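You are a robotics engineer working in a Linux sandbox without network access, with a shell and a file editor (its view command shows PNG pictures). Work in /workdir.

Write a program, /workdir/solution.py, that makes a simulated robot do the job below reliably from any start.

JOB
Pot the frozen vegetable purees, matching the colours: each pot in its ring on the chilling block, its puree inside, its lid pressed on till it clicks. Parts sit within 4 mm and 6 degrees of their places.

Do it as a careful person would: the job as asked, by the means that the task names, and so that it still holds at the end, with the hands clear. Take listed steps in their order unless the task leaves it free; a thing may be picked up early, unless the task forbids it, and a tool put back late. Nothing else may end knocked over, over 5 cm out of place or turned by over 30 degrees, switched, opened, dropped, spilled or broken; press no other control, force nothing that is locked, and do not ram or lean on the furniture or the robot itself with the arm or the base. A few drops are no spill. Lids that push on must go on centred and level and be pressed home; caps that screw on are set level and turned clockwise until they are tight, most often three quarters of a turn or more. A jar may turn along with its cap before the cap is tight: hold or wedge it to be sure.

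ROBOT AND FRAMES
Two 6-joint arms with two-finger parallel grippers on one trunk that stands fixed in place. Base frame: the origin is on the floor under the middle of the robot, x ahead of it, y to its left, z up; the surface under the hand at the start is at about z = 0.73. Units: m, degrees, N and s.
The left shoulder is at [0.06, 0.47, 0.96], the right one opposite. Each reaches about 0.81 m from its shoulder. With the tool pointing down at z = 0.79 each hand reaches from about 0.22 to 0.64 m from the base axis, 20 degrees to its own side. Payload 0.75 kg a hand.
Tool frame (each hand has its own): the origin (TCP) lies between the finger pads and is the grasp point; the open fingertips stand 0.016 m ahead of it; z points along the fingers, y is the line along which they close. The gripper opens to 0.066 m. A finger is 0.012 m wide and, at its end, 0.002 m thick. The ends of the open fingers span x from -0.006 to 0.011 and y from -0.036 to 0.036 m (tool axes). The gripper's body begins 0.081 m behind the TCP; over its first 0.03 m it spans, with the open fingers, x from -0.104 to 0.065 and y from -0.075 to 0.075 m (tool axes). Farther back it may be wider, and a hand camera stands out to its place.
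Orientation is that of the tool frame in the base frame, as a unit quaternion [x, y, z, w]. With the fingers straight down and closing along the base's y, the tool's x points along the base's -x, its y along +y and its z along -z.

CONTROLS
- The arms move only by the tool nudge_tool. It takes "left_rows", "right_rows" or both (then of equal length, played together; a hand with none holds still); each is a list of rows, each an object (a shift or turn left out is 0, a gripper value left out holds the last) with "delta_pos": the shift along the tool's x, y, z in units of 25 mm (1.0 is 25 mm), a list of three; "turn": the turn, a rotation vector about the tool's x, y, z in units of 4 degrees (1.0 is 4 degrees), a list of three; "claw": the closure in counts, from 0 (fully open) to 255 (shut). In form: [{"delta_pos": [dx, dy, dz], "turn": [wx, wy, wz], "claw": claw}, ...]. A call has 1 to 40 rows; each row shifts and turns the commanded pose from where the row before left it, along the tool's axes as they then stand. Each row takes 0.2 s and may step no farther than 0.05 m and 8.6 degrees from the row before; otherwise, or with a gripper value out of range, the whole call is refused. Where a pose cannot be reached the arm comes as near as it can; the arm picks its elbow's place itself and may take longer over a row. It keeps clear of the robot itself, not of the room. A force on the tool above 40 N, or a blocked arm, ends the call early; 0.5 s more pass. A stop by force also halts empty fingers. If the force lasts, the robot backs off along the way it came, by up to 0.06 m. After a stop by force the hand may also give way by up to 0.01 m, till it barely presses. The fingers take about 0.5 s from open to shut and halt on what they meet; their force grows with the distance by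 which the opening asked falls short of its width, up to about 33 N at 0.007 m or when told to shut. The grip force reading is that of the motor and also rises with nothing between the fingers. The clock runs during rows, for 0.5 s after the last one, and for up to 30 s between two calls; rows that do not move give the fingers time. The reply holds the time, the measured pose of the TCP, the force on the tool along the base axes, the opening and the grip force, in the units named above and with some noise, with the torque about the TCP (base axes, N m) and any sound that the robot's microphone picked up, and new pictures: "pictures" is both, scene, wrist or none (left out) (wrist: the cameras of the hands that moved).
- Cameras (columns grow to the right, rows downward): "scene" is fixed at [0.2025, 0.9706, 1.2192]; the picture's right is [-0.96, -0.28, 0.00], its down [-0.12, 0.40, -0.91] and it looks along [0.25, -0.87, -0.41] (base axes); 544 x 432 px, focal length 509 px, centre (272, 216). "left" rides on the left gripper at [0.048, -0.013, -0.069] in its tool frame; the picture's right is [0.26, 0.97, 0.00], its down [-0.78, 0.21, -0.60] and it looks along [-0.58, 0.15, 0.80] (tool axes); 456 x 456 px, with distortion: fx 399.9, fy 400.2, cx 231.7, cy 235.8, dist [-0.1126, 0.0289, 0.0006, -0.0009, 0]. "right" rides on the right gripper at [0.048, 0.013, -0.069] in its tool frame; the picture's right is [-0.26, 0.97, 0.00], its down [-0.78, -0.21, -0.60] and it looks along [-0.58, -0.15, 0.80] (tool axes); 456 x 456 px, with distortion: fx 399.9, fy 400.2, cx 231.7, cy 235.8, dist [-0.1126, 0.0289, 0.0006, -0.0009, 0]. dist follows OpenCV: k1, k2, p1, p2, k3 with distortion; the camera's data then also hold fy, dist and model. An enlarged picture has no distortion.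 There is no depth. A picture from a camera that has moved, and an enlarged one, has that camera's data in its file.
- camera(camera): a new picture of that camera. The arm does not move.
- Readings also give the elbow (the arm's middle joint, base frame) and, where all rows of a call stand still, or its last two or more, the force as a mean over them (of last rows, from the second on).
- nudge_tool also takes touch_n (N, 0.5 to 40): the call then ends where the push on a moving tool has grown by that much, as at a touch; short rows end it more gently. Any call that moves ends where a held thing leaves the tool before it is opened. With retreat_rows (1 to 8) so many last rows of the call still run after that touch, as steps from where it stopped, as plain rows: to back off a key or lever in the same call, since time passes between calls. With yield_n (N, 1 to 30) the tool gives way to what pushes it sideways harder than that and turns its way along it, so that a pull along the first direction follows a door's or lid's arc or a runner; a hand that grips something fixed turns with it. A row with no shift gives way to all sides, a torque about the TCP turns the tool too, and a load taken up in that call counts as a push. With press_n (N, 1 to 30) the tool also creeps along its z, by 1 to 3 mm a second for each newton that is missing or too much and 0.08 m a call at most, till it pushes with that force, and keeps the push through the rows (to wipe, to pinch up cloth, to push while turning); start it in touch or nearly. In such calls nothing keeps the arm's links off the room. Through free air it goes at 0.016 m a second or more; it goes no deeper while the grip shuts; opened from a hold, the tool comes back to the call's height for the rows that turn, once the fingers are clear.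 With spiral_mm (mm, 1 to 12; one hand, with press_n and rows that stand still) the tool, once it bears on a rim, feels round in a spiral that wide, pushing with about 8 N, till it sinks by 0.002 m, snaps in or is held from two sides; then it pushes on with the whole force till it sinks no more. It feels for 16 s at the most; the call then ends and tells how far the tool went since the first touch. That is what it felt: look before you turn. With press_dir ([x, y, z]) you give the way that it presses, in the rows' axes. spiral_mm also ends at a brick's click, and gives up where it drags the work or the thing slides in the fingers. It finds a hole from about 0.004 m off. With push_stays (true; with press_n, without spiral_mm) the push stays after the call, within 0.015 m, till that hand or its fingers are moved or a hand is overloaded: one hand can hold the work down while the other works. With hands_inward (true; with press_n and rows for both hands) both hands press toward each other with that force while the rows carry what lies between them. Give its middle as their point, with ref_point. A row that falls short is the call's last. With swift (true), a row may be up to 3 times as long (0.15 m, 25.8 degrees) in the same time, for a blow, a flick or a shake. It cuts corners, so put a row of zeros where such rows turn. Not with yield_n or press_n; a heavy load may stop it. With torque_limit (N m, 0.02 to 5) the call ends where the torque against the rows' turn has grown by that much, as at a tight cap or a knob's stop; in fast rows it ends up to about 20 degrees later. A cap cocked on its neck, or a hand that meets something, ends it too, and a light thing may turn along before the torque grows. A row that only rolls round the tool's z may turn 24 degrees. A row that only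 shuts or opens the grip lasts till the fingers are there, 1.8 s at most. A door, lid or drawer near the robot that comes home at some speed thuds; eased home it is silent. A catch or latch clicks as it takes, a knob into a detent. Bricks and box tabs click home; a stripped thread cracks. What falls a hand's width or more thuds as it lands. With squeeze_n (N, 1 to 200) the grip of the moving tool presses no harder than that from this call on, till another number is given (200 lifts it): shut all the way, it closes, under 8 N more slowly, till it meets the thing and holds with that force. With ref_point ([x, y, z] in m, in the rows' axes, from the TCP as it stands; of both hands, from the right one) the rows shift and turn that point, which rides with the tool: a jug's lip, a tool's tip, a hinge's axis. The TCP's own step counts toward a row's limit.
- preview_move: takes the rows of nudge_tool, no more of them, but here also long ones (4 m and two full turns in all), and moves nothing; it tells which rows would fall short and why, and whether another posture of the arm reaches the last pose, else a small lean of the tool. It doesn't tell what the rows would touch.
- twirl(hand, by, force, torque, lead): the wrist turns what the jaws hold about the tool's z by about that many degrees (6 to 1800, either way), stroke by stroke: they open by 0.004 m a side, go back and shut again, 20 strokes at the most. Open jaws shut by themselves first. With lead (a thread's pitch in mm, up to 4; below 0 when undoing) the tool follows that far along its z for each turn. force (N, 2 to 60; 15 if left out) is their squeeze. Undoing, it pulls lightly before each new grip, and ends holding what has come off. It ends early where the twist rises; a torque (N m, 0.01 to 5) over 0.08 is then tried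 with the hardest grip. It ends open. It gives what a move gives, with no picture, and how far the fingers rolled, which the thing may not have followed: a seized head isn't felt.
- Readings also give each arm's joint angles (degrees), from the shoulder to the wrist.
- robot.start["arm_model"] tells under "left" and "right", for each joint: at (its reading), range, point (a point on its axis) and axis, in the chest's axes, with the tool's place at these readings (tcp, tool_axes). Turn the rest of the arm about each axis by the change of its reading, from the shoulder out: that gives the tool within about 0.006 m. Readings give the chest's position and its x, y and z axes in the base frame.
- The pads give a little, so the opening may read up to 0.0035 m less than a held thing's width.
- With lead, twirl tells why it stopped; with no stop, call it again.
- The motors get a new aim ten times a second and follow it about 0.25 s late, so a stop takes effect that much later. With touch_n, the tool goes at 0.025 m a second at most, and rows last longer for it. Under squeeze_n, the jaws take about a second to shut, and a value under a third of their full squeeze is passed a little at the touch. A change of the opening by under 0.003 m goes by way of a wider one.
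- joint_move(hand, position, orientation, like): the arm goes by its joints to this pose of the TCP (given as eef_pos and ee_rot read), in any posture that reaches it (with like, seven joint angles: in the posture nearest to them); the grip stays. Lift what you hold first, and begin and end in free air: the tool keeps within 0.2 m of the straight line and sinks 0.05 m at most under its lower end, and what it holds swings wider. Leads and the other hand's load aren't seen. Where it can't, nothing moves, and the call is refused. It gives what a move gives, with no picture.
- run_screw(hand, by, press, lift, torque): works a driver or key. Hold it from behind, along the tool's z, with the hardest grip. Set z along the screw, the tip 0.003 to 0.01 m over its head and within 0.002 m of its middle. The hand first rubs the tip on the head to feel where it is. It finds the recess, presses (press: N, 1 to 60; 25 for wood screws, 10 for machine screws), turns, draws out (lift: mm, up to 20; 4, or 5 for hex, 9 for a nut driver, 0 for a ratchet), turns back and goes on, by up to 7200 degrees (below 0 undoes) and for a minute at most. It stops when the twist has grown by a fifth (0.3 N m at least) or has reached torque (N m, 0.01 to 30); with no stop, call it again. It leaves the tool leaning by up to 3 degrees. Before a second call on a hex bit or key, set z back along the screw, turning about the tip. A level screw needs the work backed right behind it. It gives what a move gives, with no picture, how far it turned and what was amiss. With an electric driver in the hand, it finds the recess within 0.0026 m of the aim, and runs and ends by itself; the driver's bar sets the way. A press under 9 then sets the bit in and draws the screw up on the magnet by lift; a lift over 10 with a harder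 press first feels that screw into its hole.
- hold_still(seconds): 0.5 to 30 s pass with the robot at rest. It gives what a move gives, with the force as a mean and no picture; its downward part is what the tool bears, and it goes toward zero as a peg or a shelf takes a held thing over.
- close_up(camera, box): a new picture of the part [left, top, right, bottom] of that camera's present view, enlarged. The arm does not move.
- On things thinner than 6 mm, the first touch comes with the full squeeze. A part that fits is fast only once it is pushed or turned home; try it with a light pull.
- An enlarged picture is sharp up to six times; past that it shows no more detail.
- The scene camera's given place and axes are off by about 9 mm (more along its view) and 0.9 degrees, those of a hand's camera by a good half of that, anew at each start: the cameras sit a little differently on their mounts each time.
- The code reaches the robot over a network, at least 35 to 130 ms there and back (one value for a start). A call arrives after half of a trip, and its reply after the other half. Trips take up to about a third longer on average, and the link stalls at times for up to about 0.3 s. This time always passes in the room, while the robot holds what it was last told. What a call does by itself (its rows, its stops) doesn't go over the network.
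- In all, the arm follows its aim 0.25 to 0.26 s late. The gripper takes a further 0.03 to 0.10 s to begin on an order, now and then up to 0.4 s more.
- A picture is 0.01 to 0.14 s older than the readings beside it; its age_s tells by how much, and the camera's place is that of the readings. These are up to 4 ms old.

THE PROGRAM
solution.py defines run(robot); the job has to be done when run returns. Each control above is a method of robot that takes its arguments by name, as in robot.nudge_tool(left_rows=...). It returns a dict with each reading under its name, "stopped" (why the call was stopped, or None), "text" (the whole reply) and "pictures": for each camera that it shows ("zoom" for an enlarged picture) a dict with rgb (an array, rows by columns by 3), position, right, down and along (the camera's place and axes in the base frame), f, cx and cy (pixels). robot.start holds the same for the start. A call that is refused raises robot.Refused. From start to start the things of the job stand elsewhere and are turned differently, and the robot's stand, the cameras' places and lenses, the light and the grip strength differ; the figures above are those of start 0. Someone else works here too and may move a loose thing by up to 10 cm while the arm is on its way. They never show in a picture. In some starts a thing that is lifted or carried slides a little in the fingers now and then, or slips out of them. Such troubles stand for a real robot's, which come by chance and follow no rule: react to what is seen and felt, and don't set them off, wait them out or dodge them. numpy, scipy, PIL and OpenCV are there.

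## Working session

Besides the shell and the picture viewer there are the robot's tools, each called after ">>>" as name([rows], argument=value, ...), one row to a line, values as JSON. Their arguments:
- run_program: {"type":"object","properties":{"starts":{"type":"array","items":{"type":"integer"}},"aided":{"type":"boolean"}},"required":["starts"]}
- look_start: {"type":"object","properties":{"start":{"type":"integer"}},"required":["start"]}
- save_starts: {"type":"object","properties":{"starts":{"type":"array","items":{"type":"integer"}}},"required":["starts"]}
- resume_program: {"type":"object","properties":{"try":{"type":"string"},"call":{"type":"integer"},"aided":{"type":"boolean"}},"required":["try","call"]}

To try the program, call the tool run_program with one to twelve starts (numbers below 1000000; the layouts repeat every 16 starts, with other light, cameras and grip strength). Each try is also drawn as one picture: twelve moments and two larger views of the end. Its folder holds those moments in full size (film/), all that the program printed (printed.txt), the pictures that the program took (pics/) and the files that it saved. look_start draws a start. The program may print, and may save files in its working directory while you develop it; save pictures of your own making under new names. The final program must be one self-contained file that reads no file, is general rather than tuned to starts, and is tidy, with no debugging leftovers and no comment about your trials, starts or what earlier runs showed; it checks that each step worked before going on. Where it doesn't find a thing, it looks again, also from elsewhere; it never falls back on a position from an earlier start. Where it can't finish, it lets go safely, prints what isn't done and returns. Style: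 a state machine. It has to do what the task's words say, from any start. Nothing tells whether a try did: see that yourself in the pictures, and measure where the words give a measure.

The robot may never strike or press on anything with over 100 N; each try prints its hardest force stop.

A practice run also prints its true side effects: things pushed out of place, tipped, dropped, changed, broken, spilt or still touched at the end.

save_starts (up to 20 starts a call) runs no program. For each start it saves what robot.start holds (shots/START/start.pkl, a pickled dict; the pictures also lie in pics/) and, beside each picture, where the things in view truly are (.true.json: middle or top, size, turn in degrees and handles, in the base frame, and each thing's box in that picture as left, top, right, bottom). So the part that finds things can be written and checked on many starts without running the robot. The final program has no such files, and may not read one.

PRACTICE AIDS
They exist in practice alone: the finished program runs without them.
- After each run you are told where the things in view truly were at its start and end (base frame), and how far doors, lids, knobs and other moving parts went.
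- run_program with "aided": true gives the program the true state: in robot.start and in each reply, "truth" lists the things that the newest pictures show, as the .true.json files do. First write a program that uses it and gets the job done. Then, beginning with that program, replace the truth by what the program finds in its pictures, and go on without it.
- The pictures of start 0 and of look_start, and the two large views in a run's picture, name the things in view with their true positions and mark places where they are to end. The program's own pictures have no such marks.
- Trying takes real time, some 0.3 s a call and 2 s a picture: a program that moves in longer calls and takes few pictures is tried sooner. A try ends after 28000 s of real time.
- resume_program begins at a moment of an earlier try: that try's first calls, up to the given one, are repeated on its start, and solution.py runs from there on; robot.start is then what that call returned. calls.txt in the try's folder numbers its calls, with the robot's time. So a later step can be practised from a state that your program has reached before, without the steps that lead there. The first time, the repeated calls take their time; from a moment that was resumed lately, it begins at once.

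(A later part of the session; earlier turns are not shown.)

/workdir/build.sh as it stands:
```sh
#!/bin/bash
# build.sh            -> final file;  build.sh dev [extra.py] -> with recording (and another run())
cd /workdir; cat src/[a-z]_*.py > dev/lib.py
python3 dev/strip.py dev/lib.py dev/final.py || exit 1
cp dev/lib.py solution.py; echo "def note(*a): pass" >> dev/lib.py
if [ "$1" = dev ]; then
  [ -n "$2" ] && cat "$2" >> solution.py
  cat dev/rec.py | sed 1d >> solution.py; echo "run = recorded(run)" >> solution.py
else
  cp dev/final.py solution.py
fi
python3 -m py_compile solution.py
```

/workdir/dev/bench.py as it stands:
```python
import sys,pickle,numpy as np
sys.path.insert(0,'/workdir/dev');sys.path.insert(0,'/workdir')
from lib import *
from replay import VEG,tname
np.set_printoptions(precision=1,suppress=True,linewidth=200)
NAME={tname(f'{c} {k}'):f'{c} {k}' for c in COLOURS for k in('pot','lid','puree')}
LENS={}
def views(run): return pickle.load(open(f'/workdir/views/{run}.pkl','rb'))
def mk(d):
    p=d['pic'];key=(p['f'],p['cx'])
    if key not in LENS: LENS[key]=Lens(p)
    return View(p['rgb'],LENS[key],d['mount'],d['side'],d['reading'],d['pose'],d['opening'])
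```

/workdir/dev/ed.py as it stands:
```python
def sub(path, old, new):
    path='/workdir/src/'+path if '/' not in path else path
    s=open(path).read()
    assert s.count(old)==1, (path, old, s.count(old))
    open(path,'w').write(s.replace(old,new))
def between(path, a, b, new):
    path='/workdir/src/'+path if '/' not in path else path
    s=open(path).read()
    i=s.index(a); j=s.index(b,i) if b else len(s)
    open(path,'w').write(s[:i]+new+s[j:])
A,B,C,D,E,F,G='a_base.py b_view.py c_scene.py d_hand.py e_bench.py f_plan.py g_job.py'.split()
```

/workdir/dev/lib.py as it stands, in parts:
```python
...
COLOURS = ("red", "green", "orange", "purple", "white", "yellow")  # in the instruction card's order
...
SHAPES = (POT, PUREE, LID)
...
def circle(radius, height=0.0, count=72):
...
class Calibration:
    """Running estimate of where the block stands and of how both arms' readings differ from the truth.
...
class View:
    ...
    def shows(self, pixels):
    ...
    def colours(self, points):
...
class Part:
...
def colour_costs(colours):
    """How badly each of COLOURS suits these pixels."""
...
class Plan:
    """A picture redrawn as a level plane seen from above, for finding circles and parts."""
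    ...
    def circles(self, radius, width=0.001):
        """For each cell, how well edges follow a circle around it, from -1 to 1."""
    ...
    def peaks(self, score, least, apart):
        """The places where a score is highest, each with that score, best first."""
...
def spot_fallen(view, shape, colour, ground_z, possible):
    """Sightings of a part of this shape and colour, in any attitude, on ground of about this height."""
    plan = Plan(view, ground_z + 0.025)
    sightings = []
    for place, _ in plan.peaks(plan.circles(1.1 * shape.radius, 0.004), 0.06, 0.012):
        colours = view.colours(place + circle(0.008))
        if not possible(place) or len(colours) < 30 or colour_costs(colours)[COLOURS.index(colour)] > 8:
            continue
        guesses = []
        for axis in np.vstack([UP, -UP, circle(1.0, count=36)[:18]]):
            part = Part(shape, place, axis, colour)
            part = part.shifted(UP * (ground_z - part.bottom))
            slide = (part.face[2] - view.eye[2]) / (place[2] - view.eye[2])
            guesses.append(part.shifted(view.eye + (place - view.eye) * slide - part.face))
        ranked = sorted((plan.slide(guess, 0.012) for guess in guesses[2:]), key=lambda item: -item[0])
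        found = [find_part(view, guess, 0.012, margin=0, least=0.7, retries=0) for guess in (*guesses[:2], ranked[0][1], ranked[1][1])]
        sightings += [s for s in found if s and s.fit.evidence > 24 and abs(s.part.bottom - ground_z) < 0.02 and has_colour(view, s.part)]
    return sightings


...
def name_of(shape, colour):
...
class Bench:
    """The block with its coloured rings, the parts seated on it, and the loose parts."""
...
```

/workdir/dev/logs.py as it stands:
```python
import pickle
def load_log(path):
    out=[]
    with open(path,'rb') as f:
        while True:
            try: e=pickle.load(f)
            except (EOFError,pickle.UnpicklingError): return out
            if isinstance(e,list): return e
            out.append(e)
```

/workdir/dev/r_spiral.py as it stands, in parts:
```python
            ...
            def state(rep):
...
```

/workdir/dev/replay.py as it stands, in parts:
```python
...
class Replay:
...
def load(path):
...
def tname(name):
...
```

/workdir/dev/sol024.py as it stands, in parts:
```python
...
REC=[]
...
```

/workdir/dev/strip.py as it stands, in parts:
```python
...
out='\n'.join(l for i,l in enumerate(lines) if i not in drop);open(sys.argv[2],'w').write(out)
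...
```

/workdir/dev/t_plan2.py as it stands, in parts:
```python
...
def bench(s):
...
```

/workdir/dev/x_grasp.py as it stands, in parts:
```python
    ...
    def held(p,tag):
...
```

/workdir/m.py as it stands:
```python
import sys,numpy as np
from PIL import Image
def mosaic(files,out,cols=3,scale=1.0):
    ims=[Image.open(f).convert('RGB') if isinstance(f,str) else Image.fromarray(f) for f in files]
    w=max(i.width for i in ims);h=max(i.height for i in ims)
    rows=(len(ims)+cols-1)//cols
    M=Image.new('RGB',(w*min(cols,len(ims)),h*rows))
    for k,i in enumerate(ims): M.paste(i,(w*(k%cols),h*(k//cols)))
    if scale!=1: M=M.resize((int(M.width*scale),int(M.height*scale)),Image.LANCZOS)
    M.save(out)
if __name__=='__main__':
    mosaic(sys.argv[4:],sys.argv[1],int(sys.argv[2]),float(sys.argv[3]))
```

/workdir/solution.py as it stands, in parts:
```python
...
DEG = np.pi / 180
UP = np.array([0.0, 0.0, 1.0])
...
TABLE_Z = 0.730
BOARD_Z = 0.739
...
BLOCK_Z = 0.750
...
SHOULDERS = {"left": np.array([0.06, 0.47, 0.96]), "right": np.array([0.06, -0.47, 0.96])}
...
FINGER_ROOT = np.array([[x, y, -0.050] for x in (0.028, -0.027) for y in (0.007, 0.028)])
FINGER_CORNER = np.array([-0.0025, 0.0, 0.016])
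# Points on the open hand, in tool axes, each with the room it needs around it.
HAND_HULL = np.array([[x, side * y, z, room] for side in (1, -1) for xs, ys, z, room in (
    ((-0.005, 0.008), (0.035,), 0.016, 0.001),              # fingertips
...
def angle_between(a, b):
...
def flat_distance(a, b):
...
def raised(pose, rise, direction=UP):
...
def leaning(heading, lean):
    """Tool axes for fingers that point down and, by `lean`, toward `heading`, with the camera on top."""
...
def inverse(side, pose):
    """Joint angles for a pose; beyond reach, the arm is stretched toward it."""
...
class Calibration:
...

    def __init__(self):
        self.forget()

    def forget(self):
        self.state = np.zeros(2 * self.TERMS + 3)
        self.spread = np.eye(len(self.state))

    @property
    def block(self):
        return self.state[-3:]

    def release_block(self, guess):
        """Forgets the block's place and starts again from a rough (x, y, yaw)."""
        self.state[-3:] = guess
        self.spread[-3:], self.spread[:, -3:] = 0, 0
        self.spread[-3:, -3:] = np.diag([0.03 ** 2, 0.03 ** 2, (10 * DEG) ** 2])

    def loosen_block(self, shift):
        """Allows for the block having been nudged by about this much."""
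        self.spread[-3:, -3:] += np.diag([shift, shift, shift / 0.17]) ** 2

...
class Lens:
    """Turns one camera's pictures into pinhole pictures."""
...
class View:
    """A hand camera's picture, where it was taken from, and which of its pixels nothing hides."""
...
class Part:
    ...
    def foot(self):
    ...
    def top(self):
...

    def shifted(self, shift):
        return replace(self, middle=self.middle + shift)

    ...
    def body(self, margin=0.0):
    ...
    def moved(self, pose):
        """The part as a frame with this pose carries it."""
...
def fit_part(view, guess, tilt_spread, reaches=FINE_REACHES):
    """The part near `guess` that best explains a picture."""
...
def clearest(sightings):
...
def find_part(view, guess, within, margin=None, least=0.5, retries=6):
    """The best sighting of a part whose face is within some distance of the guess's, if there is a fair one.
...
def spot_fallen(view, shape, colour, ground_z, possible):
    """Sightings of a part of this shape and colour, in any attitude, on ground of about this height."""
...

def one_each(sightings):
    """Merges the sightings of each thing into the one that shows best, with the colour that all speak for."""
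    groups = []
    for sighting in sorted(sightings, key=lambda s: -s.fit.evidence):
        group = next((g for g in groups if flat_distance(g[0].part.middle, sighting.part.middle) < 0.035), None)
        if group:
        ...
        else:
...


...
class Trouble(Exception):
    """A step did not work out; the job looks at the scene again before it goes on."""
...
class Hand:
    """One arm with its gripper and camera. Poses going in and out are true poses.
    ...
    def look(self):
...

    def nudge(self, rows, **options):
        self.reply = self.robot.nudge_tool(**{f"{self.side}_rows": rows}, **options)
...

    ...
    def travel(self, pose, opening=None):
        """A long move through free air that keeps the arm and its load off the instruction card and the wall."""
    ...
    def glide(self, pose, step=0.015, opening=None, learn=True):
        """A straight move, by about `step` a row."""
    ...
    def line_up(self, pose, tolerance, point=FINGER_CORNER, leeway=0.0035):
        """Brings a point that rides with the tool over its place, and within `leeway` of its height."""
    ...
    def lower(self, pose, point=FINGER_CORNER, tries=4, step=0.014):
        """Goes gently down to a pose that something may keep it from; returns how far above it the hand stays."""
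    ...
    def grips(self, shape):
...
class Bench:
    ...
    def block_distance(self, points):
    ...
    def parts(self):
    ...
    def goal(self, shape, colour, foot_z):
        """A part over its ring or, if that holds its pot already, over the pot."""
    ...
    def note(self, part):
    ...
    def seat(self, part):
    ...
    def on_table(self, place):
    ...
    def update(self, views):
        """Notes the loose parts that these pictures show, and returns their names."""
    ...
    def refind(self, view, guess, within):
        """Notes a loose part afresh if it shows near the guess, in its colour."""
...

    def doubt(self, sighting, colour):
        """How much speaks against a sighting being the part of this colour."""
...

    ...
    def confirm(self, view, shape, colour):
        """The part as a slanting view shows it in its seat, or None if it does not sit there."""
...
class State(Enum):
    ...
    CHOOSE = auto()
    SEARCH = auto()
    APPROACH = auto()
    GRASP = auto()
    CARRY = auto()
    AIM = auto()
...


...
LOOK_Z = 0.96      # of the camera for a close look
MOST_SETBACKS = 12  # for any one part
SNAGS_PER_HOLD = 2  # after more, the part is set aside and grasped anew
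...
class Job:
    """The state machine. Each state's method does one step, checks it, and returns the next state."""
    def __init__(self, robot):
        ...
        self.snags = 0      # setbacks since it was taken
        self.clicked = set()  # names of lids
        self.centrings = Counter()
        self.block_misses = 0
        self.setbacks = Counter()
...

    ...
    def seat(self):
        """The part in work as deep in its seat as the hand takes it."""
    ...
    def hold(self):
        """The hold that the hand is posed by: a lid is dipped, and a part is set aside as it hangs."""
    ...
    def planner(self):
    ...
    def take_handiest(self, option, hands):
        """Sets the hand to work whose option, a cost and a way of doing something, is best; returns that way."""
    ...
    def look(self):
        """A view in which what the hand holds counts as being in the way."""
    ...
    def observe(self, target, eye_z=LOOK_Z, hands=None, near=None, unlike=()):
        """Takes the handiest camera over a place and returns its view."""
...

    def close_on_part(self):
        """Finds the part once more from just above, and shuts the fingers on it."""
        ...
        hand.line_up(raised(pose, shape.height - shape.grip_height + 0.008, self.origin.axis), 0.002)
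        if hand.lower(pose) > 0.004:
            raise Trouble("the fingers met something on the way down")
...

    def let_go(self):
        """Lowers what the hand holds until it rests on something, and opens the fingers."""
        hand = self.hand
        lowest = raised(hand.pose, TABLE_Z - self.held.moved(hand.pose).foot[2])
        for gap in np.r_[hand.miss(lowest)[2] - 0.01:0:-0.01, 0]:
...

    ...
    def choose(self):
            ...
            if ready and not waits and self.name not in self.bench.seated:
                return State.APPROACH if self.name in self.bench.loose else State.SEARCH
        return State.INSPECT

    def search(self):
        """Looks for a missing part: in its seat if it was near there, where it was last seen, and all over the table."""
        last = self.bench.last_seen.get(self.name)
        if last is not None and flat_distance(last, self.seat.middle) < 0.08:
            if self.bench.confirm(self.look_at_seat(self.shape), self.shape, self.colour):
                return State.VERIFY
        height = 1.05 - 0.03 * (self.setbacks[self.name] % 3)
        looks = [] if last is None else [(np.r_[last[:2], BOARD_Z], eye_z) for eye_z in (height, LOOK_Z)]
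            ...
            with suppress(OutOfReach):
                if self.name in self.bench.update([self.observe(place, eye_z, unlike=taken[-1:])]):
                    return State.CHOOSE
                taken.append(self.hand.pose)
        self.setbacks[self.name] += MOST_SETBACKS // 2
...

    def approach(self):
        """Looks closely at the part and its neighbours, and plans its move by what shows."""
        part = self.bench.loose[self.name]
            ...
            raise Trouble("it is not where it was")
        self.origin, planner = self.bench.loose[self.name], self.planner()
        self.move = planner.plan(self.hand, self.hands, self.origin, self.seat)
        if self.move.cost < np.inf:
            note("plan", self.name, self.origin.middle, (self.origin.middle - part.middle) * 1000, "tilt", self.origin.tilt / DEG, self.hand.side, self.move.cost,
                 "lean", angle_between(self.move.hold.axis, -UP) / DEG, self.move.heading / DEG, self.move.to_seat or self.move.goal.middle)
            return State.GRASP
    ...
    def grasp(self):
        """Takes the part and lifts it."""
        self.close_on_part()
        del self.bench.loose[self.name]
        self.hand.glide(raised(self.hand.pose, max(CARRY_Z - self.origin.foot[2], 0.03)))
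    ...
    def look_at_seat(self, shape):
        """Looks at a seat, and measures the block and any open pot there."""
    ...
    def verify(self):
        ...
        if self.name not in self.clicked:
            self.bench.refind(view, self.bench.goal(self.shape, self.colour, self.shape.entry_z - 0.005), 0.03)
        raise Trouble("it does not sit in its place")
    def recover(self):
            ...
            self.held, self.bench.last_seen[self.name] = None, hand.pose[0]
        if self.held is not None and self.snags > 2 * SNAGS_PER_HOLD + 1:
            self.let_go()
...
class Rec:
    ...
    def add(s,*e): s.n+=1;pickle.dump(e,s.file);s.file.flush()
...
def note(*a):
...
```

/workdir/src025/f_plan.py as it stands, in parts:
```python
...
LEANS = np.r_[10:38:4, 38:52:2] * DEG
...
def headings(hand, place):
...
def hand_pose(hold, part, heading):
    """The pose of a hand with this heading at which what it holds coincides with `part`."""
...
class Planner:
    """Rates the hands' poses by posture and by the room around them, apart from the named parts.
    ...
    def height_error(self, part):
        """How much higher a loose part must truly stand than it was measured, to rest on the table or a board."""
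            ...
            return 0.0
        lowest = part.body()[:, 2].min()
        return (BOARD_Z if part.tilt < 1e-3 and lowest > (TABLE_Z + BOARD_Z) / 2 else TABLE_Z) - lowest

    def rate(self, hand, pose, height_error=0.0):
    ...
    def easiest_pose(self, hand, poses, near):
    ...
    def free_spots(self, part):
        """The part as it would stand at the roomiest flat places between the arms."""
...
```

```bash
cd /workdir/dev; python3 - <<'E'
from ed import *
sub(A,'''FINGER_CORNER = np.array([-0.0025, 0.0, 0.016])
''','''FINGER_CORNER = np.array([-0.0025, 0.0, 0.016])
PAD = np.array([0.0025, 0.0, 0.009])
''')
between(C,'''    @property
    def bottom(self):''','''    @property
    def tilt(self):''','''    @property
    def bottom(self):
        """z of its lowest point."""
        return min(self.foot[2], self.top[2]) - self.shape.radius * np.sin(self.tilt)

''')
sub(C,'''    def shifted(self, shift):''','''    @property
    def pinch(self):
        """Where a fallen part is taken: on its axis, near the end that is up or is to be."""
        return self.middle + 0.22 * self.shape.height * (self.axis if self.lies else self.upward)

    def shifted(self, shift):''')
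sub(F,'''        lowest = part.body()[:, 2].min()
        return (BOARD_Z if part.tilt < 1e-3 and lowest > (TABLE_Z + BOARD_Z) / 2 else TABLE_Z) - lowest
''','''        is_flat = part.fallen or part.tilt < 1e-3
        return (BOARD_Z if is_flat and part.bottom > (TABLE_Z + BOARD_Z) / 2 else TABLE_Z) - part.bottom
''')
sub(F,'''TURNS = ''','''LANDING_LEANS = np.r_[-62:50:6] * DEG  # below zero, the camera is underneath
TURNS = ''')
open('/workdir/src/f_plan.py','a').write('''
    def pickup(self, hand, part):
        """Cost and tool axes for taking a fallen part, with the fingers pointing as much toward its foot as they can."""
        along = np.arctan2(part.axis[1], part.axis[0]) + np.array([-188, -180, -172, -8, 0, 8]) * DEG
        tools = [leaning(heading, lean) for lean, heading in product(LEANS, along if part.lies else headings(hand, part.middle))]
        poses = [((part.pinch - tool @ PAD + UP * self.height_error(part), tool),
                  angle_between(tool[:, 2], -part.axis) / (6 * DEG) + 5 * abs(tool[:, 1] @ part.axis)) for tool in tools]
        cost, (_, tool) = self.easiest_pose(hand, poses, hand.joints)
        return cost, tool

    def landing(self, hand, hold):
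        """Cost and pose for setting a fallen part down upright or else on its side, with its foot away from a shoulder."""
        poses = [(hand.pose, np.inf)]
        for spot, lean in product(self.free_spots(hold), LANDING_LEANS):
            for heading in headings(hand, spot.middle):
                tool = leaning(heading, lean)
                part = hold.moved((np.zeros(3), tool))
                askew = min(angle_between(-part.axis, (spot.middle - shoulder) * [1, 1, 0]) for shoulder in SHOULDERS.values())
                cost = min((part.tilt / (12 * DEG)) ** 2, 12 + (askew / (15 * DEG)) ** 2)
                if cost < 30:
                    poses.append(((spot.foot - [*part.middle[:2], part.bottom], tool), cost))
        return self.easiest_pose(hand, poses, hand.joints)
''')
sub(G,'''    SEARCH = auto()
''','''    SEARCH = auto()
    EXAMINE = auto()
    TURN_OVER = auto()
''')
sub(G,'''        self.clicked = set()  # names of lids
''','''        self.clicked = set()  # names of lids
        self.strayed = set()  # names of parts that may have fallen over
''')
between(G,'''    def close_on_part(self):''','''        if hand.lower(pose) > 0.004:''','''    def grasp_pose(self, part):
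        return hand_pose(self.move.hold, part, self.move.heading)

    def close_on_part(self, pose_for):
        """Finds the part once more from just above, and shuts the fingers on it."""
        hand, shape, upward = self.hand, self.shape, self.origin.upward
        hand.travel(raised(pose_for(self.origin), 0.06, upward))
        sighting = find_part(hand.look(), self.origin, 0.012)
        if sighting is None:
            raise Trouble("it does not show under the hand")
        note("  hover", (sighting.part.middle - self.origin.middle) * 1000, sighting.quality)
        self.origin = sighting.part
        pose = pose_for(self.origin)
        hand.line_up(raised(pose, shape.height - shape.grip_height + 0.008, upward), 0.002)
''')
sub(G,"lowest = raised(hand.pose, TABLE_Z - self.held.moved(hand.pose).foot[2])","lowest = raised(hand.pose, TABLE_Z - 0.005 - self.held.moved(hand.pose).bottom)")
sub(G,'''        self.close_on_part()
        del''','''        self.close_on_part(self.grasp_pose)
        del''')
sub(G,'''        self.close_on_part()
        try''','''        self.close_on_part(self.grasp_pose)
        try''')
sub(G,'''                return State.APPROACH if self.name in self.bench.loose else State.SEARCH
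''','''                if self.name not in self.bench.loose:
                    return State.SEARCH
                return State.EXAMINE if self.name in self.strayed else State.APPROACH
''')
between(G,'''        last = self.bench.last_seen.get(self.name)
''','''        height = 1.05''','''        self.strayed.add(self.name)
        last = self.bench.last_seen.get(self.name)
        if last is not None and flat_distance(last, self.seat.middle) < 0.08:
            view = self.look_at_seat(self.shape)
            if self.bench.confirm(view, self.shape, self.colour):
                return State.VERIFY
            if self.bench.find_askew(view, self.shape, self.colour):
                return State.APPROACH
''')
sub(G,'''                if self.name in self.bench.update([self.observe(place, eye_z, unlike=taken[-1:])]):
                    return State.CHOOSE
''','''                view = self.observe(place, eye_z, unlike=taken[-1:])
                if self.name in self.bench.update([view]) or self.bench.find_fallen(view, self.shape, self.colour):
                    return State.EXAMINE
''')
sub(G,'''    def approach(self):
''','''    def examine(self):
        """Looks very closely at a part that has strayed, to tell how it lies and which end is which."""
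        view = self.observe(self.bench.loose[self.name].face, EXAMINE_Z)
        del self.bench.loose[self.name]
        if not self.bench.find_fallen(view, self.shape, self.colour):
            raise Trouble("it is not where it was")
        self.origin = tell_ends(self.hand.close_up(view, self.bench.loose[self.name].body(0.006)), self.bench.loose[self.name])
        self.bench.note(self.origin)
        note("examined", self.origin.name, self.origin.middle, self.origin.axis)
        if self.origin.fallen:
            return State.TURN_OVER
        self.strayed.remove(self.name)
        return State.APPROACH

    def turn_over(self):
        """Takes a fallen part and sets it down upright or, if one turn of the hand cannot do that, ready for another."""
        planner, self.move = Planner(self.bench, (self.name,), self.shunned[self.name]), None
        tool = self.take_handiest(lambda hand: planner.pickup(hand, self.origin), self.hands)
        self.close_on_part(lambda part: (part.pinch - tool @ PAD, tool))
        del self.bench.loose[self.name]
        hand = self.hand
        cost, pose = planner.landing(hand, self.held)
        note("turn", hand.side, "lean", angle_between(tool[:, 2], -UP) / DEG, angle_between(pose[1][:, 2], -UP) / DEG, "cost", cost, self.held.moved(pose).middle, "tilt", self.held.moved(pose).tilt / DEG, inverse(hand.side, pose) / DEG)
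        if cost == np.inf:
            raise Trouble("there is no room to turn it over")
        hand.glide(raised(hand.pose, 0.12))
        hand.travel(raised(pose, 0.12))
        hand.glide(raised(pose, 0.02))
        if not hand.grips(self.shape):
            raise Trouble("the part has left the fingers")
        self.let_go()
        self.setbacks[self.name] += 1
        return State.SEARCH

    def approach(self):
''')
sub(G,'''        self.origin, planner = self.bench.loose[self.name], self.planner()
''','''        self.origin, planner = self.bench.loose[self.name], self.planner()
        if self.origin.fallen:
            self.strayed.add(self.name)
            raise Trouble("it has fallen over")
''')
sub(G,"self.bench.refind(view, self.bench.goal(self.shape, self.colour, self.shape.entry_z - 0.005), 0.03)","self.bench.find_askew(view, self.shape, self.colour)")
sub(G,"if self.held is not None and self.snags > 2 * SNAGS_PER_HOLD + 1:","if self.held is not None and (self.move is None or self.snags > 2 * SNAGS_PER_HOLD + 1):")
sub(G,'''MOST_SETBACKS = 12''','''EXAMINE_Z = 0.90   # and for a very close one
MOST_SETBACKS = 12''')
sub(E,'''    def doubt(self''','''    def find_askew(self, view, shape, colour):
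        """Notes a part as loose if it shows on the brim of its seat."""
        return self.refind(view, self.goal(shape, colour, shape.entry_z - 0.005), 0.03)

    def find_fallen(self, view, shape, colour):
        """Notes a part as loose if it shows in any attitude, on the table or on the block."""
        kin = [part for part in self.parts() if part.colour == colour and part.shape is not shape]

        def is_free(place):
            return all(flat_distance(place, part.middle) > 0.02 for part in kin)

        sightings = [*spot_fallen(view, shape, colour, (TABLE_Z + BOARD_Z) / 2, lambda place: self.on_table(place) and is_free(place)),
                     *spot_fallen(view, shape, colour, BLOCK_Z, lambda place: self.block_distance(place) < 0 and is_free(place))]
        if sightings:
            self.note(clearest(sightings).part)
        return bool(sightings)

    def doubt(self''')
sub(C,'''def one_each(sightings):''','''def tell_ends(view, part):
    """The part the way round that a close picture speaks for."""
    return clearest(fit_part(view, replace(part, axis=way * part.axis), 3 * DEG) for way in (1, -1)).part


def one_each(sightings):''')
sub(D,'''    def nudge(self, rows''','''    def close_up(self, view, points):
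        """An enlarged view of the part of the present one in which these points lie."""
        pixels = view.pixels(points) - Lens.MARGIN
        box = np.clip([*pixels.min(0), *pixels.max(0)], 0, min(view.rgb.shape[:2]) - 2 * Lens.MARGIN)
        picture = self.robot.close_up(camera=self.side, box=box.astype(int).tolist())["pictures"]["zoom"]
        return View(picture["rgb"], Lens(picture), self.mount, self.side, view.reading, view.pose, view.opening)

    def nudge(self, rows''')
E
cat > x_lay.py <<'E'


def save_view(view, rgb, lens_of, tag, robot):
    import pickle
    truth = next((r.get("truth") for r in LAST[::-1] if r.get("truth")), None)
    pickle.dump(dict(pic=dict(lens_of, rgb=rgb), mount=view.mount, side=view.side, reading=view.reading, pose=view.pose, opening=view.opening, tag=tag, truth=truth), open("views.pkl", "ab"))
LAST = []
E
cat > vd.py <<'E'
"""vd.py RUN [first call].. : replays and dumps all views with the truth and the bench -> views/all_RUN.pkl"""
from replay import *
def dump(run,first,last):
    log=load_log(f'/workdir/runs/{run}/log.pkl');m=load(f'/workdir/runs/{run}/solution.py');m.note=lambda *a:None;m.print=lambda *a:None
    r=Replay(log,last);job=m.Job(r);out=[];look=m.Hand.look
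    def lk(s):
        v=look(s)
        if r.i>=first:
            out.append(dict(pic=log[r.i][2]['pictures'][s.side],mount=v.mount,side=v.side,reading=v.reading,pose=v.pose,opening=v.opening,call=r.i,truth=r.truth(),name=job.name,
               block=job.calibration.block.copy(),parts=[(p.shape.name,p.middle,p.axis,p.colour) for p in job.bench.parts()]))
        return v
    m.Hand.look=lk
    try: job.run()
    except End: pass
    pickle.dump(out,open(f'/workdir/views/all_{run}.pkl','wb'));print(run,len(out))
if __name__=='__main__':
    for a in sys.argv[1:]:
        run,f,l=a.split(':');dump(run,int(f),int(l))
E
../build.sh dev; (python3 vd.py 025_start77:312:427 & python3 vd.py 025_start82:58:175 025_start81:560:680; wait)
```

```text
025_start77 54
025_start82 54
025_start81 55
```

```bash
cd /workdir/dev; cat > t_fall.py <<'E'
from bench import *
import time
SH={s.name:s for s in SHAPES}
def bench_of(d):
    c=Calibration();c.state[-3:]=d['block'];b=Bench(c)
    for s,m,a,col in d['parts']: b.loose[name_of(SH[s],col)]=Part(SH[s],m,a,col)
    return b
if __name__=='__main__':
  run,name=sys.argv[1:3];col,k=name.split()
  for d in views('all_'+run)[:int(sys.argv[3])]:
    v=mk(d);t=d['truth'].get(tname(name));b=bench_of(d);b.loose.pop(name,None);t0=time.time()
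    vis=v.shows(v.pixels(Part(SH[k],np.array(t['centre'])).body())).mean() if t else 0
    ok=b.find_fallen(v,SH[k],col);p=b.loose.get(name)
    if vis>0 or ok: print(d['call'],'vis %.2f'%vis,'dist %.2f'%np.linalg.norm(v.eye-t['centre']) if t else '',ok and ((p.middle-(t['centre'] if t else 0))*1000,p.tilt/DEG//1,np.arctan2(p.axis[1],p.axis[0])/DEG//1),t and (t['tilt'],t['yaw']),'%.1fs'%(time.time()-t0))
E
(python3 t_fall.py 025_start77 "white puree" 27 > /tmp/a.txt & python3 t_fall.py 025_start82 "red pot" 27 >/tmp/b.txt; wait); cat /tmp/a.txt /tmp/b.txt | sed 's/np.float64//g;s/array//g'
```

```text
315 vis 1.00 dist 0.29 (([ 3.7, -3.2,  1.2]), (88.0), (156.0)) (88, 69.0) 27.9s
317 vis 1.00 dist 0.24 (([ 3.6, -2.9,  0.8]), (88.0), (156.0)) (88, 69.0) 19.9s
319 vis 0.67 dist 0.30 (([ 0.6, -1.3, -2.2]), (146.0), (-17.0)) (88, 69.0) 18.1s
321 vis 1.00 dist 0.26 (([ 4.2, -2.7,  1.2]), (88.0), (157.0)) (88, 69.0) 10.3s
325 vis 0.62 dist 0.38 False (88, 69.0) 9.1s
329 vis 0.29 dist 0.30 False (88, 69.0) 10.3s
331 vis 0.50 dist 0.29 False (88, 69.0) 11.8s
333 vis 0.38 dist 0.29 False (88, 69.0) 12.1s
60 vis 1.00 dist 0.27 (([1.3, 3.9, 0.5]), (87.0), (71.0)) (89, -16.0) 4.0s
62 vis 1.00 dist 0.21 (([1. , 4.9, 0.9]), (87.0), (71.0)) (89, -16.0) 1.3s
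64 vis 0.54 dist 0.27 (([-106.8,  137.5,   -2.7]), (0.0), (0.0)) (89, -16.0) 3.2s
66 vis 1.00 dist 0.31 False (89, -16.0) 2.8s
68 vis 0.90 dist 0.30 (([0.6, 5. , 0.6]), (86.0), (71.0)) (89, -16.0) 3.1s
70 vis 0.81 dist 0.29 False (89, -16.0) 1.7s
78 vis 0.23 dist 0.34 False (89, -16.0) 0.5s
80 vis 0.04 dist 0.40 False (89, -16.0) 4.4s
82 vis 0.00 dist 0.37 (([-107.3,  139. ,   -2.3]), (0.0), (0.0)) (89, -16.0) 4.9s
```

```bash
cd /workdir/dev; cat > t_fall2.py <<'E'
from t_fall import *
for run,name in (('025_start77','white puree'),('025_start82','red pot')):
  col,k=name.split();shape=SH[k]
  for d in views('all_'+run)[:27]:
    v=mk(d);t=d['truth'].get(tname(name))
    if d['call']==64: print([(n,x['centre']) for n,x in d['truth'].items() if flat_distance(x['centre'],(.246,.31))<.05],[(p[0],p[3],p[1].round(3).tolist()) for p in d['parts'] if flat_distance(p[1],(.246,.31))<.05])
    if not t or v.shows(v.pixels(Part(SH[k],np.array(t['centre'])).body())).mean()<.8: continue
    plan=Plan(v,.7345+.025);P=plan.peaks(plan.circles(1.1*shape.radius,.004),.06,.012)
    C=[(p,s) for p,s in P if len(v.colours(p+circle(.008)))>=30 and colour_costs(v.colours(p+circle(.008)))[COLOURS.index(col)]<=8]
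    print(d['call'],len(P),len(C),[('*' if flat_distance(p,t['centre'])<.015 else '')+'%.2f'%s for p,s in C[:14]])
E
python3 t_fall2.py; python3 - <<'E'
from bench import *
import cv2
from m import mosaic
V={d['call']:d for d in views('all_025_start82')};W={d['call']:d for d in views('all_025_start77')}
mosaic([V[c]['pic']['rgb'] for c in (62,64,66)]+[W[c]['pic']['rgb'] for c in (315,317,319)],'/workdir/v/a.png',3,1)
E
```

```text
315 48 35 ['0.61', '0.50', '*0.44', '0.34', '0.34', '0.29', '0.28', '0.25', '0.25', '0.23', '0.22', '0.21', '0.21', '0.20']
317 29 22 ['0.54', '0.44', '*0.39', '0.32', '0.28', '0.25', '0.23', '0.22', '0.21', '0.18', '0.17', '0.17', '0.15', '0.15']
321 44 33 ['*0.50', '0.50', '0.37', '0.31', '0.27', '0.21', '0.19', '0.19', '0.19', '0.19', '0.19', '0.18', '0.18', '0.18']
60 40 3 ['*0.43', '0.39', '0.24']
62 25 1 ['*0.43']
[('orange freezer pot', [0.246, 0.306, 0.752])] [('pot', 'orange', [0.244, 0.307, 0.756])]
66 41 2 ['*0.38', '0.26']
68 40 2 ['0.57', '*0.51']
70 41 1 ['*0.58']
```

View /workdir/v/a.png

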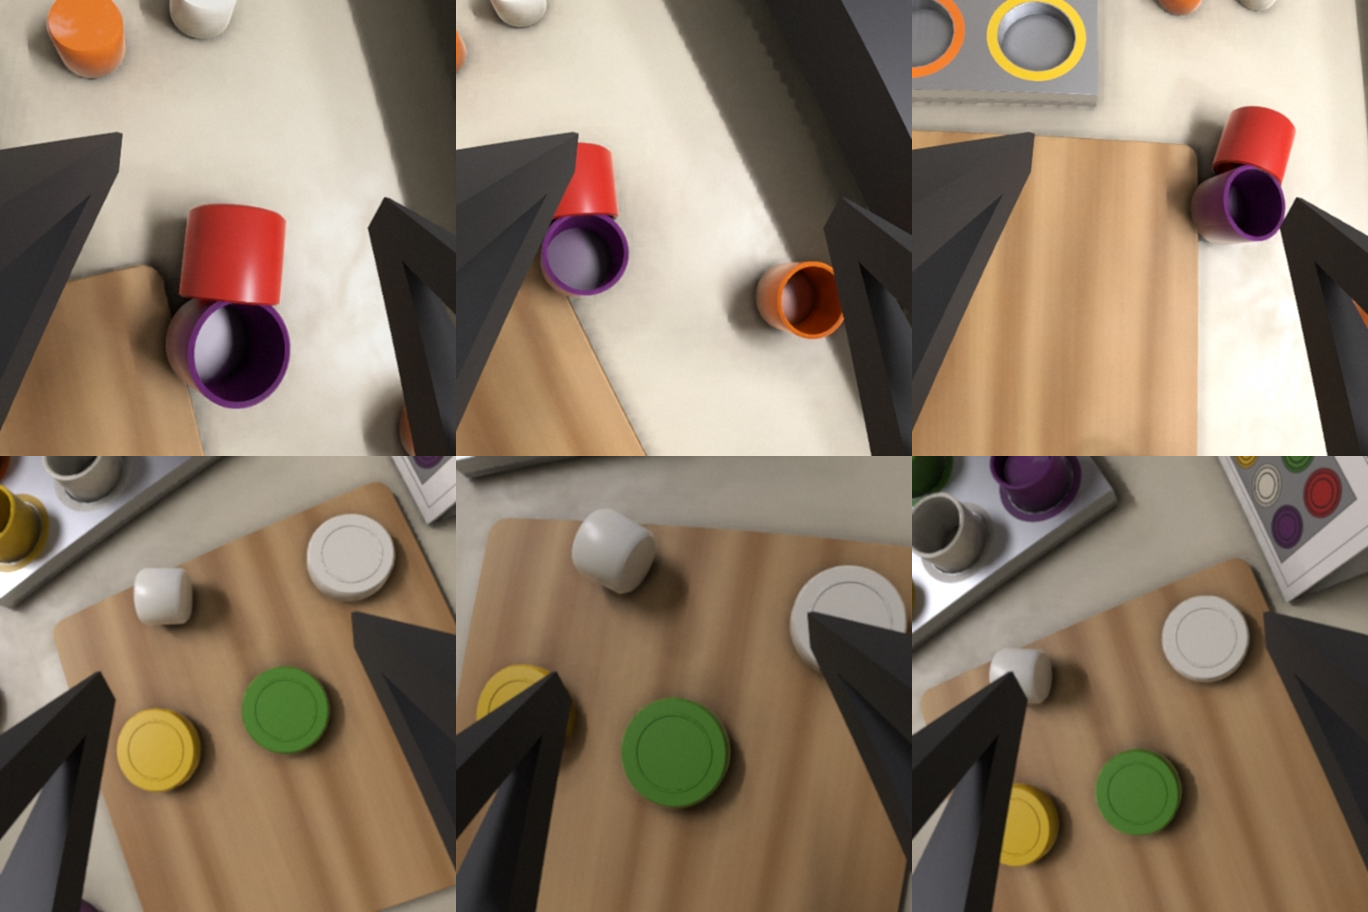

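```bash
cd /workdir/dev; python3 - <<'E'
from ed import *
between(E,'''        kin = [part''','''        if sightings:''','''        def is_free(place):
            return all(flat_distance(place, part.middle) > 0.025 for part in self.parts())

        grounds = ((TABLE_Z + BOARD_Z) / 2, self.on_table), (BLOCK_Z, lambda place: self.block_distance(place) < 0)
        sightings = [sighting for z, is_there in grounds
                     for sighting in spot_fallen(view, shape, colour, z, lambda place: is_there(place) and is_free(place))
                     if is_free(sighting.part.middle)]
''')
sub(C,"0.004), 0.06, 0.012)","0.004), 0.22, 0.012)")
E
cat > x_fall.py <<'E'


_close_up = Hand.close_up
def _saving_close_up(hand, view, points):
    import pickle
    got = {}
    class Tap:
        def __getattr__(s, name):
            def g(**k):
                got["r"] = getattr(robot, name)(**k); return got["r"]
            return g
    robot = hand.robot; hand.robot = Tap()
    try: zoom = _close_up(hand, view, points)
    finally: hand.robot = robot
    pickle.dump(dict(pic=got["r"]["pictures"]["zoom"], mount=view.mount, side=view.side, reading=view.reading, pose=view.pose, opening=view.opening,
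                     wide=LASTPIC[0], truth=LASTPIC[1], points=points, call=REC[0].n), open("zooms.pkl", "ab"))
    return zoom
Hand.close_up = _saving_close_up
LASTPIC = [None, None]
def _picture(hand):
    r = hand.robot.camera(camera=hand.side); LASTPIC[:] = r["pictures"][hand.side], r.get("truth")
    return r["pictures"][hand.side]["rgb"], hand.reading, hand.opening
Hand.picture = _picture
E
cat > x_one.py <<'E'


_choose = Job.choose
def _one(job):
    first = job.__dict__.setdefault("first", len(job.bench.seated))
    return State.DONE if len(job.bench.seated) > first else _choose(job)
Job.choose = _one
E
cat x_fall.py x_one.py > /tmp/x.py; ../build.sh dev /tmp/x.py
```

```text
(no output)
```

>>> resume_program(try="025_start77", call=313, aided=true)

```text
start 77: the program ran to its end; ended at 1140 s after 240 calls; force stops 0; side effects: none; picture: runs/028_start77/film.png
truly, at the start (base frame, m): chilling block middle [0.46, -0.024, 0.74], turned 11.0 degrees; orange freezer pot middle [0.355, 0.235, 0.752], turned 132.0 degrees; frozen carrot puree middle [0.495, -0.537, 0.745], turned 2.0 degrees; green freezer pot middle [0.524, 0.147, 0.757], turned 122.0 degrees; frozen pea puree middle [0.647, -0.386, 0.754], turned 2.0 degrees; red freezer pot middle [0.386, 0.318, 0.761], turned -94.0 degrees; frozen tomato puree middle [0.617, 0.173, 0.754], turned -157.0 degrees; yellow freezer pot middle [0.687, 0.34, 0.757], turned 172.0 degrees; frozen pumpkin puree middle [0.537, 0.458, 0.75], turned 97.0 degrees; white freezer pot middle [0.539, 0.277, 0.761], turned -101.0 degrees; frozen potato puree middle [0.536, -0.21, 0.754], turned 105.0 degrees; purple freezer pot middle [0.382, 0.145, 0.757], turned 14.0 degrees; frozen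 beetroot puree middle [0.393, 0.439, 0.754], turned -10.0 degrees; orange pot lid middle [0.603, -0.528, 0.738], turned 171.0 degrees; green pot lid middle [0.54, -0.296, 0.747], turned 157.0 degrees; red pot lid middle [0.29, -0.196, 0.738], turned 163.0 degrees
truly, at the end (base frame, m): chilling block middle [0.46, -0.024, 0.74], turned 11.0 degrees; orange freezer pot middle [0.373, 0.001, 0.758], turned 98.0 degrees; frozen carrot puree middle [0.376, 0.001, 0.755], turned 96.0 degrees; green freezer pot middle [0.452, 0.017, 0.758], turned 123.0 degrees; frozen pea puree middle [0.453, 0.017, 0.755], turned 45.0 degrees; red freezer pot middle [0.533, 0.032, 0.758], turned -78.0 degrees; yellow freezer pot middle [0.388, -0.081, 0.758], turned 129.0 degrees; frozen pumpkin puree middle [0.388, -0.082, 0.755], turned 22.0 degrees; white freezer pot middle [0.469, -0.066, 0.758], turned -115.0 degrees; frozen potato puree middle [0.32, 0.103, 0.745], turned -150.0 degrees; purple freezer pot middle [0.549, -0.048, 0.758], turned -1.0 degrees; orange pot lid middle [0.603, -0.528, 0.738], turned 171.0 degrees; green pot lid middle [0.54, -0.296, 0.747], turned 157.0 degrees; red pot lid middle [0.29, -0.196, 0.738], turned 163.0 degrees; yellow pot lid middle [0.447, -0.29, 0.747], turned 116.0 degrees; white pot lid middle [0.62, -0.215, 0.747], turned -90.0 degrees
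[240] !!! Not done: white puree, red lid, green lid, orange lid, purple lid, white lid, yellow lid | real 481 s, cpu 59 s, calls 240
```

```bash
cd /workdir/dev; head -70 ../runs/028_start77/notes.txt | cut -c1-220; cat r_track.py | head -20
```

```text
[0] resumed 025_start77 313
[5] examined white puree [ 0.496 -0.196  0.759] [-0.92   0.389  0.039]
[8]   hover [-0.3  1.1  0.7] 0.99
[11]   steps 3
[12]   down [0.5 1.3 1.7] [ 46.2  40.1  99.1 -62.3  38.2 -66.4]
[13] turn right lean 38.00 44.00 cost 2.51 [0.33  0.105 0.747] tilt 5.82 [ 72.4  53.3  74.8 -61.7  27.3  86.1]
[29] examined white puree [0.334 0.107 0.75 ] [-0.551  0.74  -0.385]
[34]   hover [-0.455 -0.742 -0.216] 0.51
[36]   steps 2
[38]   down [ 0.6 -1.4  1.5] [ -49.7   32.3  129.3 -158.5   27.6  -10. ]
[39] turn left lean 44.00 56.00 cost 4.71 [0.27 0.09 0.75] tilt 13.10 [-39.3  39.5 119.7 -95.1  51.3 154.6]
[54] examined white puree [0.272 0.085 0.75 ] [0.305 0.952 0.029]
[56]   hover [ 0.27  -0.453  0.078] 0.90
[57]   steps 1
[58]   down [-1.  -0.2  1.9] [-43.3  35.1 119.2 -84.4  40.7 -39.1]
[59] turn left lean 44.00 44.00 cost 1.82 [0.27  0.09  0.746] tilt 0.41 [-43.3  34.7 118.8 -84.1  39.5 140.3]
[74] examined white puree [0.271 0.088 0.747] [0.002 0.001 1.   ]
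[79] !!! white puree, approach: it is not where it was
[86] examined white puree [0.271 0.088 0.744] [ 0.036 -0.051 -0.998]
[88]   hover [-0.427 -0.506  0.084] 0.78
[89]   steps 1
[90]   down [0.5 0.3 2. ] [60.7 48.7 85.  67.1 28.9 85.1]
[91] turn right lean 42.00 38.00 cost 15.02 [ 0.27  -0.015  0.751] tilt 97.04 [  51.5   39.4  102.3   64.4   37.  -114.8]
[106] !!! white puree, examine: it is not where it was
[112] !!! white puree, examine: it is not where it was
[118] !!! white puree, examine: it is not where it was
[124] !!! white puree, examine: it is not where it was
[130] !!! white puree, examine: it is not where it was
[137] examined white puree [ 0.276 -0.02   0.75 ] [ 0.384 -0.923  0.031]
[139]   hover [-0.181  0.683  0.524] 0.97
[140]   steps 1
[142]   down [-0.5  1.7  0.8] [ 56.2  39.   95.8  31.8  37.9 100.6]
[143] turn right lean 22.00 56.00 cost 4.74 [0.27  0.15  0.749] tilt 10.35 [  59.8   60.8   66.4   79.2   39.9 -109.3]
[160] examined white puree [0.271 0.155 0.744] [ 0.041 -0.04  -0.998]
[162]   hover [ 0.6 -0.8  1.6] 0.79
[164]   steps 2
[166]   down [0.1 1.1 1.2] [ 64.3  59.9  58.6  40.6  38.  114.5]
[167] turn right lean 38.00 44.00 cost 15.17 [0.27  0.15  0.751] tilt 95.00 [ 59.8  64.2  52.3  50.9  50.5 -88.8]
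[186] examined white puree [0.273 0.15  0.75 ] [ 0.471 -0.882  0.028]
[188]   hover [-0.084  0.723  0.53 ] 0.96
[189]   steps 1
[190]   down [-0.4 -1.4  1.6] [ 64.9  64.6  44.   22.8  55.4 126. ]
[191] turn right lean 26.00 44.00 cost 3.76 [0.33  0.105 0.751] tilt 18.38 [ 75.9  59.8  59.8 -53.   48.3  91.6]
[208] !!! white puree, examine: it is not where it was
[215] plan yellow puree [0.542 0.458 0.752] [0.5 0.3 3.7] tilt 17.84 left 0.05 lean 26.00 -9.45 True
[217]   hover [0.216 0.349 0.325] 1.00
[220]   steps 3
[221]   down [-0.4  3.   0.7] [   8.8   33.8  110.   -61.7   28.  -110.3]
[224]   hold [-2.8  1.5  3.6] 0.22 0.98
[226]   hold [ 2.3 -1.7 -3.5] 0.12 0.98
[226]   block 0.08 0.97 0.32 [ 0.269 -0.213 -0.626]
[228]   hold [ 0.118 -0.03  -0.194] 0.11 0.98
[228]   block 0.08 1.00 0.29 [-0.054  0.054  0.839]
[231]   steps 3
[231] lined [-0.805 -0.237 -0.34 ] [ -55.9   52.2   56.8  -13.5   49.6 -147.5]
[233] lower [-0.235  0.725  0.007] [-0.8, 3.8, 1.7]
[234] lower [ 0.2 -0.   2.1] [-1.1, 1.6, 1.2]
[238]   block 0.19 1.00 0.27 [-0.031  0.098  0.31 ]
[238]   pot [-0.249  0.213 -0.691] 0.94
[238]   disc [0.93]
[240] !!! Not done: white puree, red lid, green lid, orange lid, purple lid, white lid, yellow lid
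"""r_track.py RUN colour from to : true lid/pot during some calls"""
from replay import *
from scipy.spatial.transform import Rotation as Rt
run,c,a,b=sys.argv[1],sys.argv[2],int(sys.argv[3]),int(sys.argv[4])
log=load_log(f'/workdir/runs/{run}/log.pkl');np.set_printoptions(precision=1,formatter={'float':lambda x:'%6.1f'%x})
for i in range(a,b+1):
    n,k,r=log[i];T={t['name']:t for t in r.get('truth',[])};s='left' if 'left_rows' in k else 'right'
    f=lambda t:'%s t%2d'%(np.array(t['centre'])*1000,t['tilt']) if t else '-'
    print(i,n[:6],*[f(T.get(tname(c+' '+x))) for x in (sys.argv[5:] or ('lid','pot'))],*((np.array(r[s+'_eef_pos'])*1000,r[s+'_opening'],np.array(r[s+'_force'],float)) if s+'_eef_pos' in r else ()))
```

```bash
cd /workdir/dev; cat > r_path.py <<'E'
"""r_path.py RUN name : true place of a part whenever it changes"""
from replay import *
log=load_log(f'/workdir/runs/{sys.argv[1]}/log.pkl');last=None
for i,(n,k,r) in enumerate(log):
    t={t['name']:t for t in (r.get('truth',[]) if isinstance(r,dict) else [])}.get(tname(sys.argv[2]))
    if t and n=='camera' and (key:=(t['centre'],t['tilt'],t['yaw']))!=last: print(i,*key);last=key
E
python3 r_path.py 028_start77 "white puree"; cat > z_show.py <<'E'
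from bench import *
from m import mosaic
import cv2
def zooms(run):
    out=[]
    with open(f'/workdir/runs/{run}/zooms.pkl','rb') as f:
        while True:
            try: out.append(pickle.load(f))
            except EOFError: return out
if __name__=='__main__':
    ims=[]
    for run in sys.argv[1:]:
      for d in zooms(run):
        im=np.ascontiguousarray(d['pic']['rgb']);print(d['call'],im.shape,d['pic']['f'],end=';');im=cv2.resize(im,(330,330),interpolation=cv2.INTER_AREA);cv2.putText(im,str(d['call']),(4,16),0,.5,(0,0,255),1);ims.append(im)
    mosaic(ims,'/workdir/v/a.png',4,1)
E
python3 z_show.py 028_start77
```

```text
2 [0.492, -0.193, 0.758] 88 69.0
26 [0.328, 0.111, 0.745] 0 -17.0
51 [0.268, 0.085, 0.749] 88 160.0
70 [0.267, 0.088, 0.745] 0 -73.0
103 [0.271, -0.018, 0.749] 88 -166.0
156 [0.267, 0.155, 0.745] 0 -61.0
182 [0.268, 0.152, 0.749] 88 -161.0
206 [0.32, 0.103, 0.745] 0 -150.0
5 (456, 456, 3) 979.1;29 (456, 456, 3) 1027.1;54 (456, 456, 3) 1134.3;74 (456, 456, 3) 1152.9;86 (456, 456, 3) 1182.5;137 (456, 456, 3) 1023.5;160 (456, 456, 3) 1175.6;186 (456, 456, 3) 1078.9;
```

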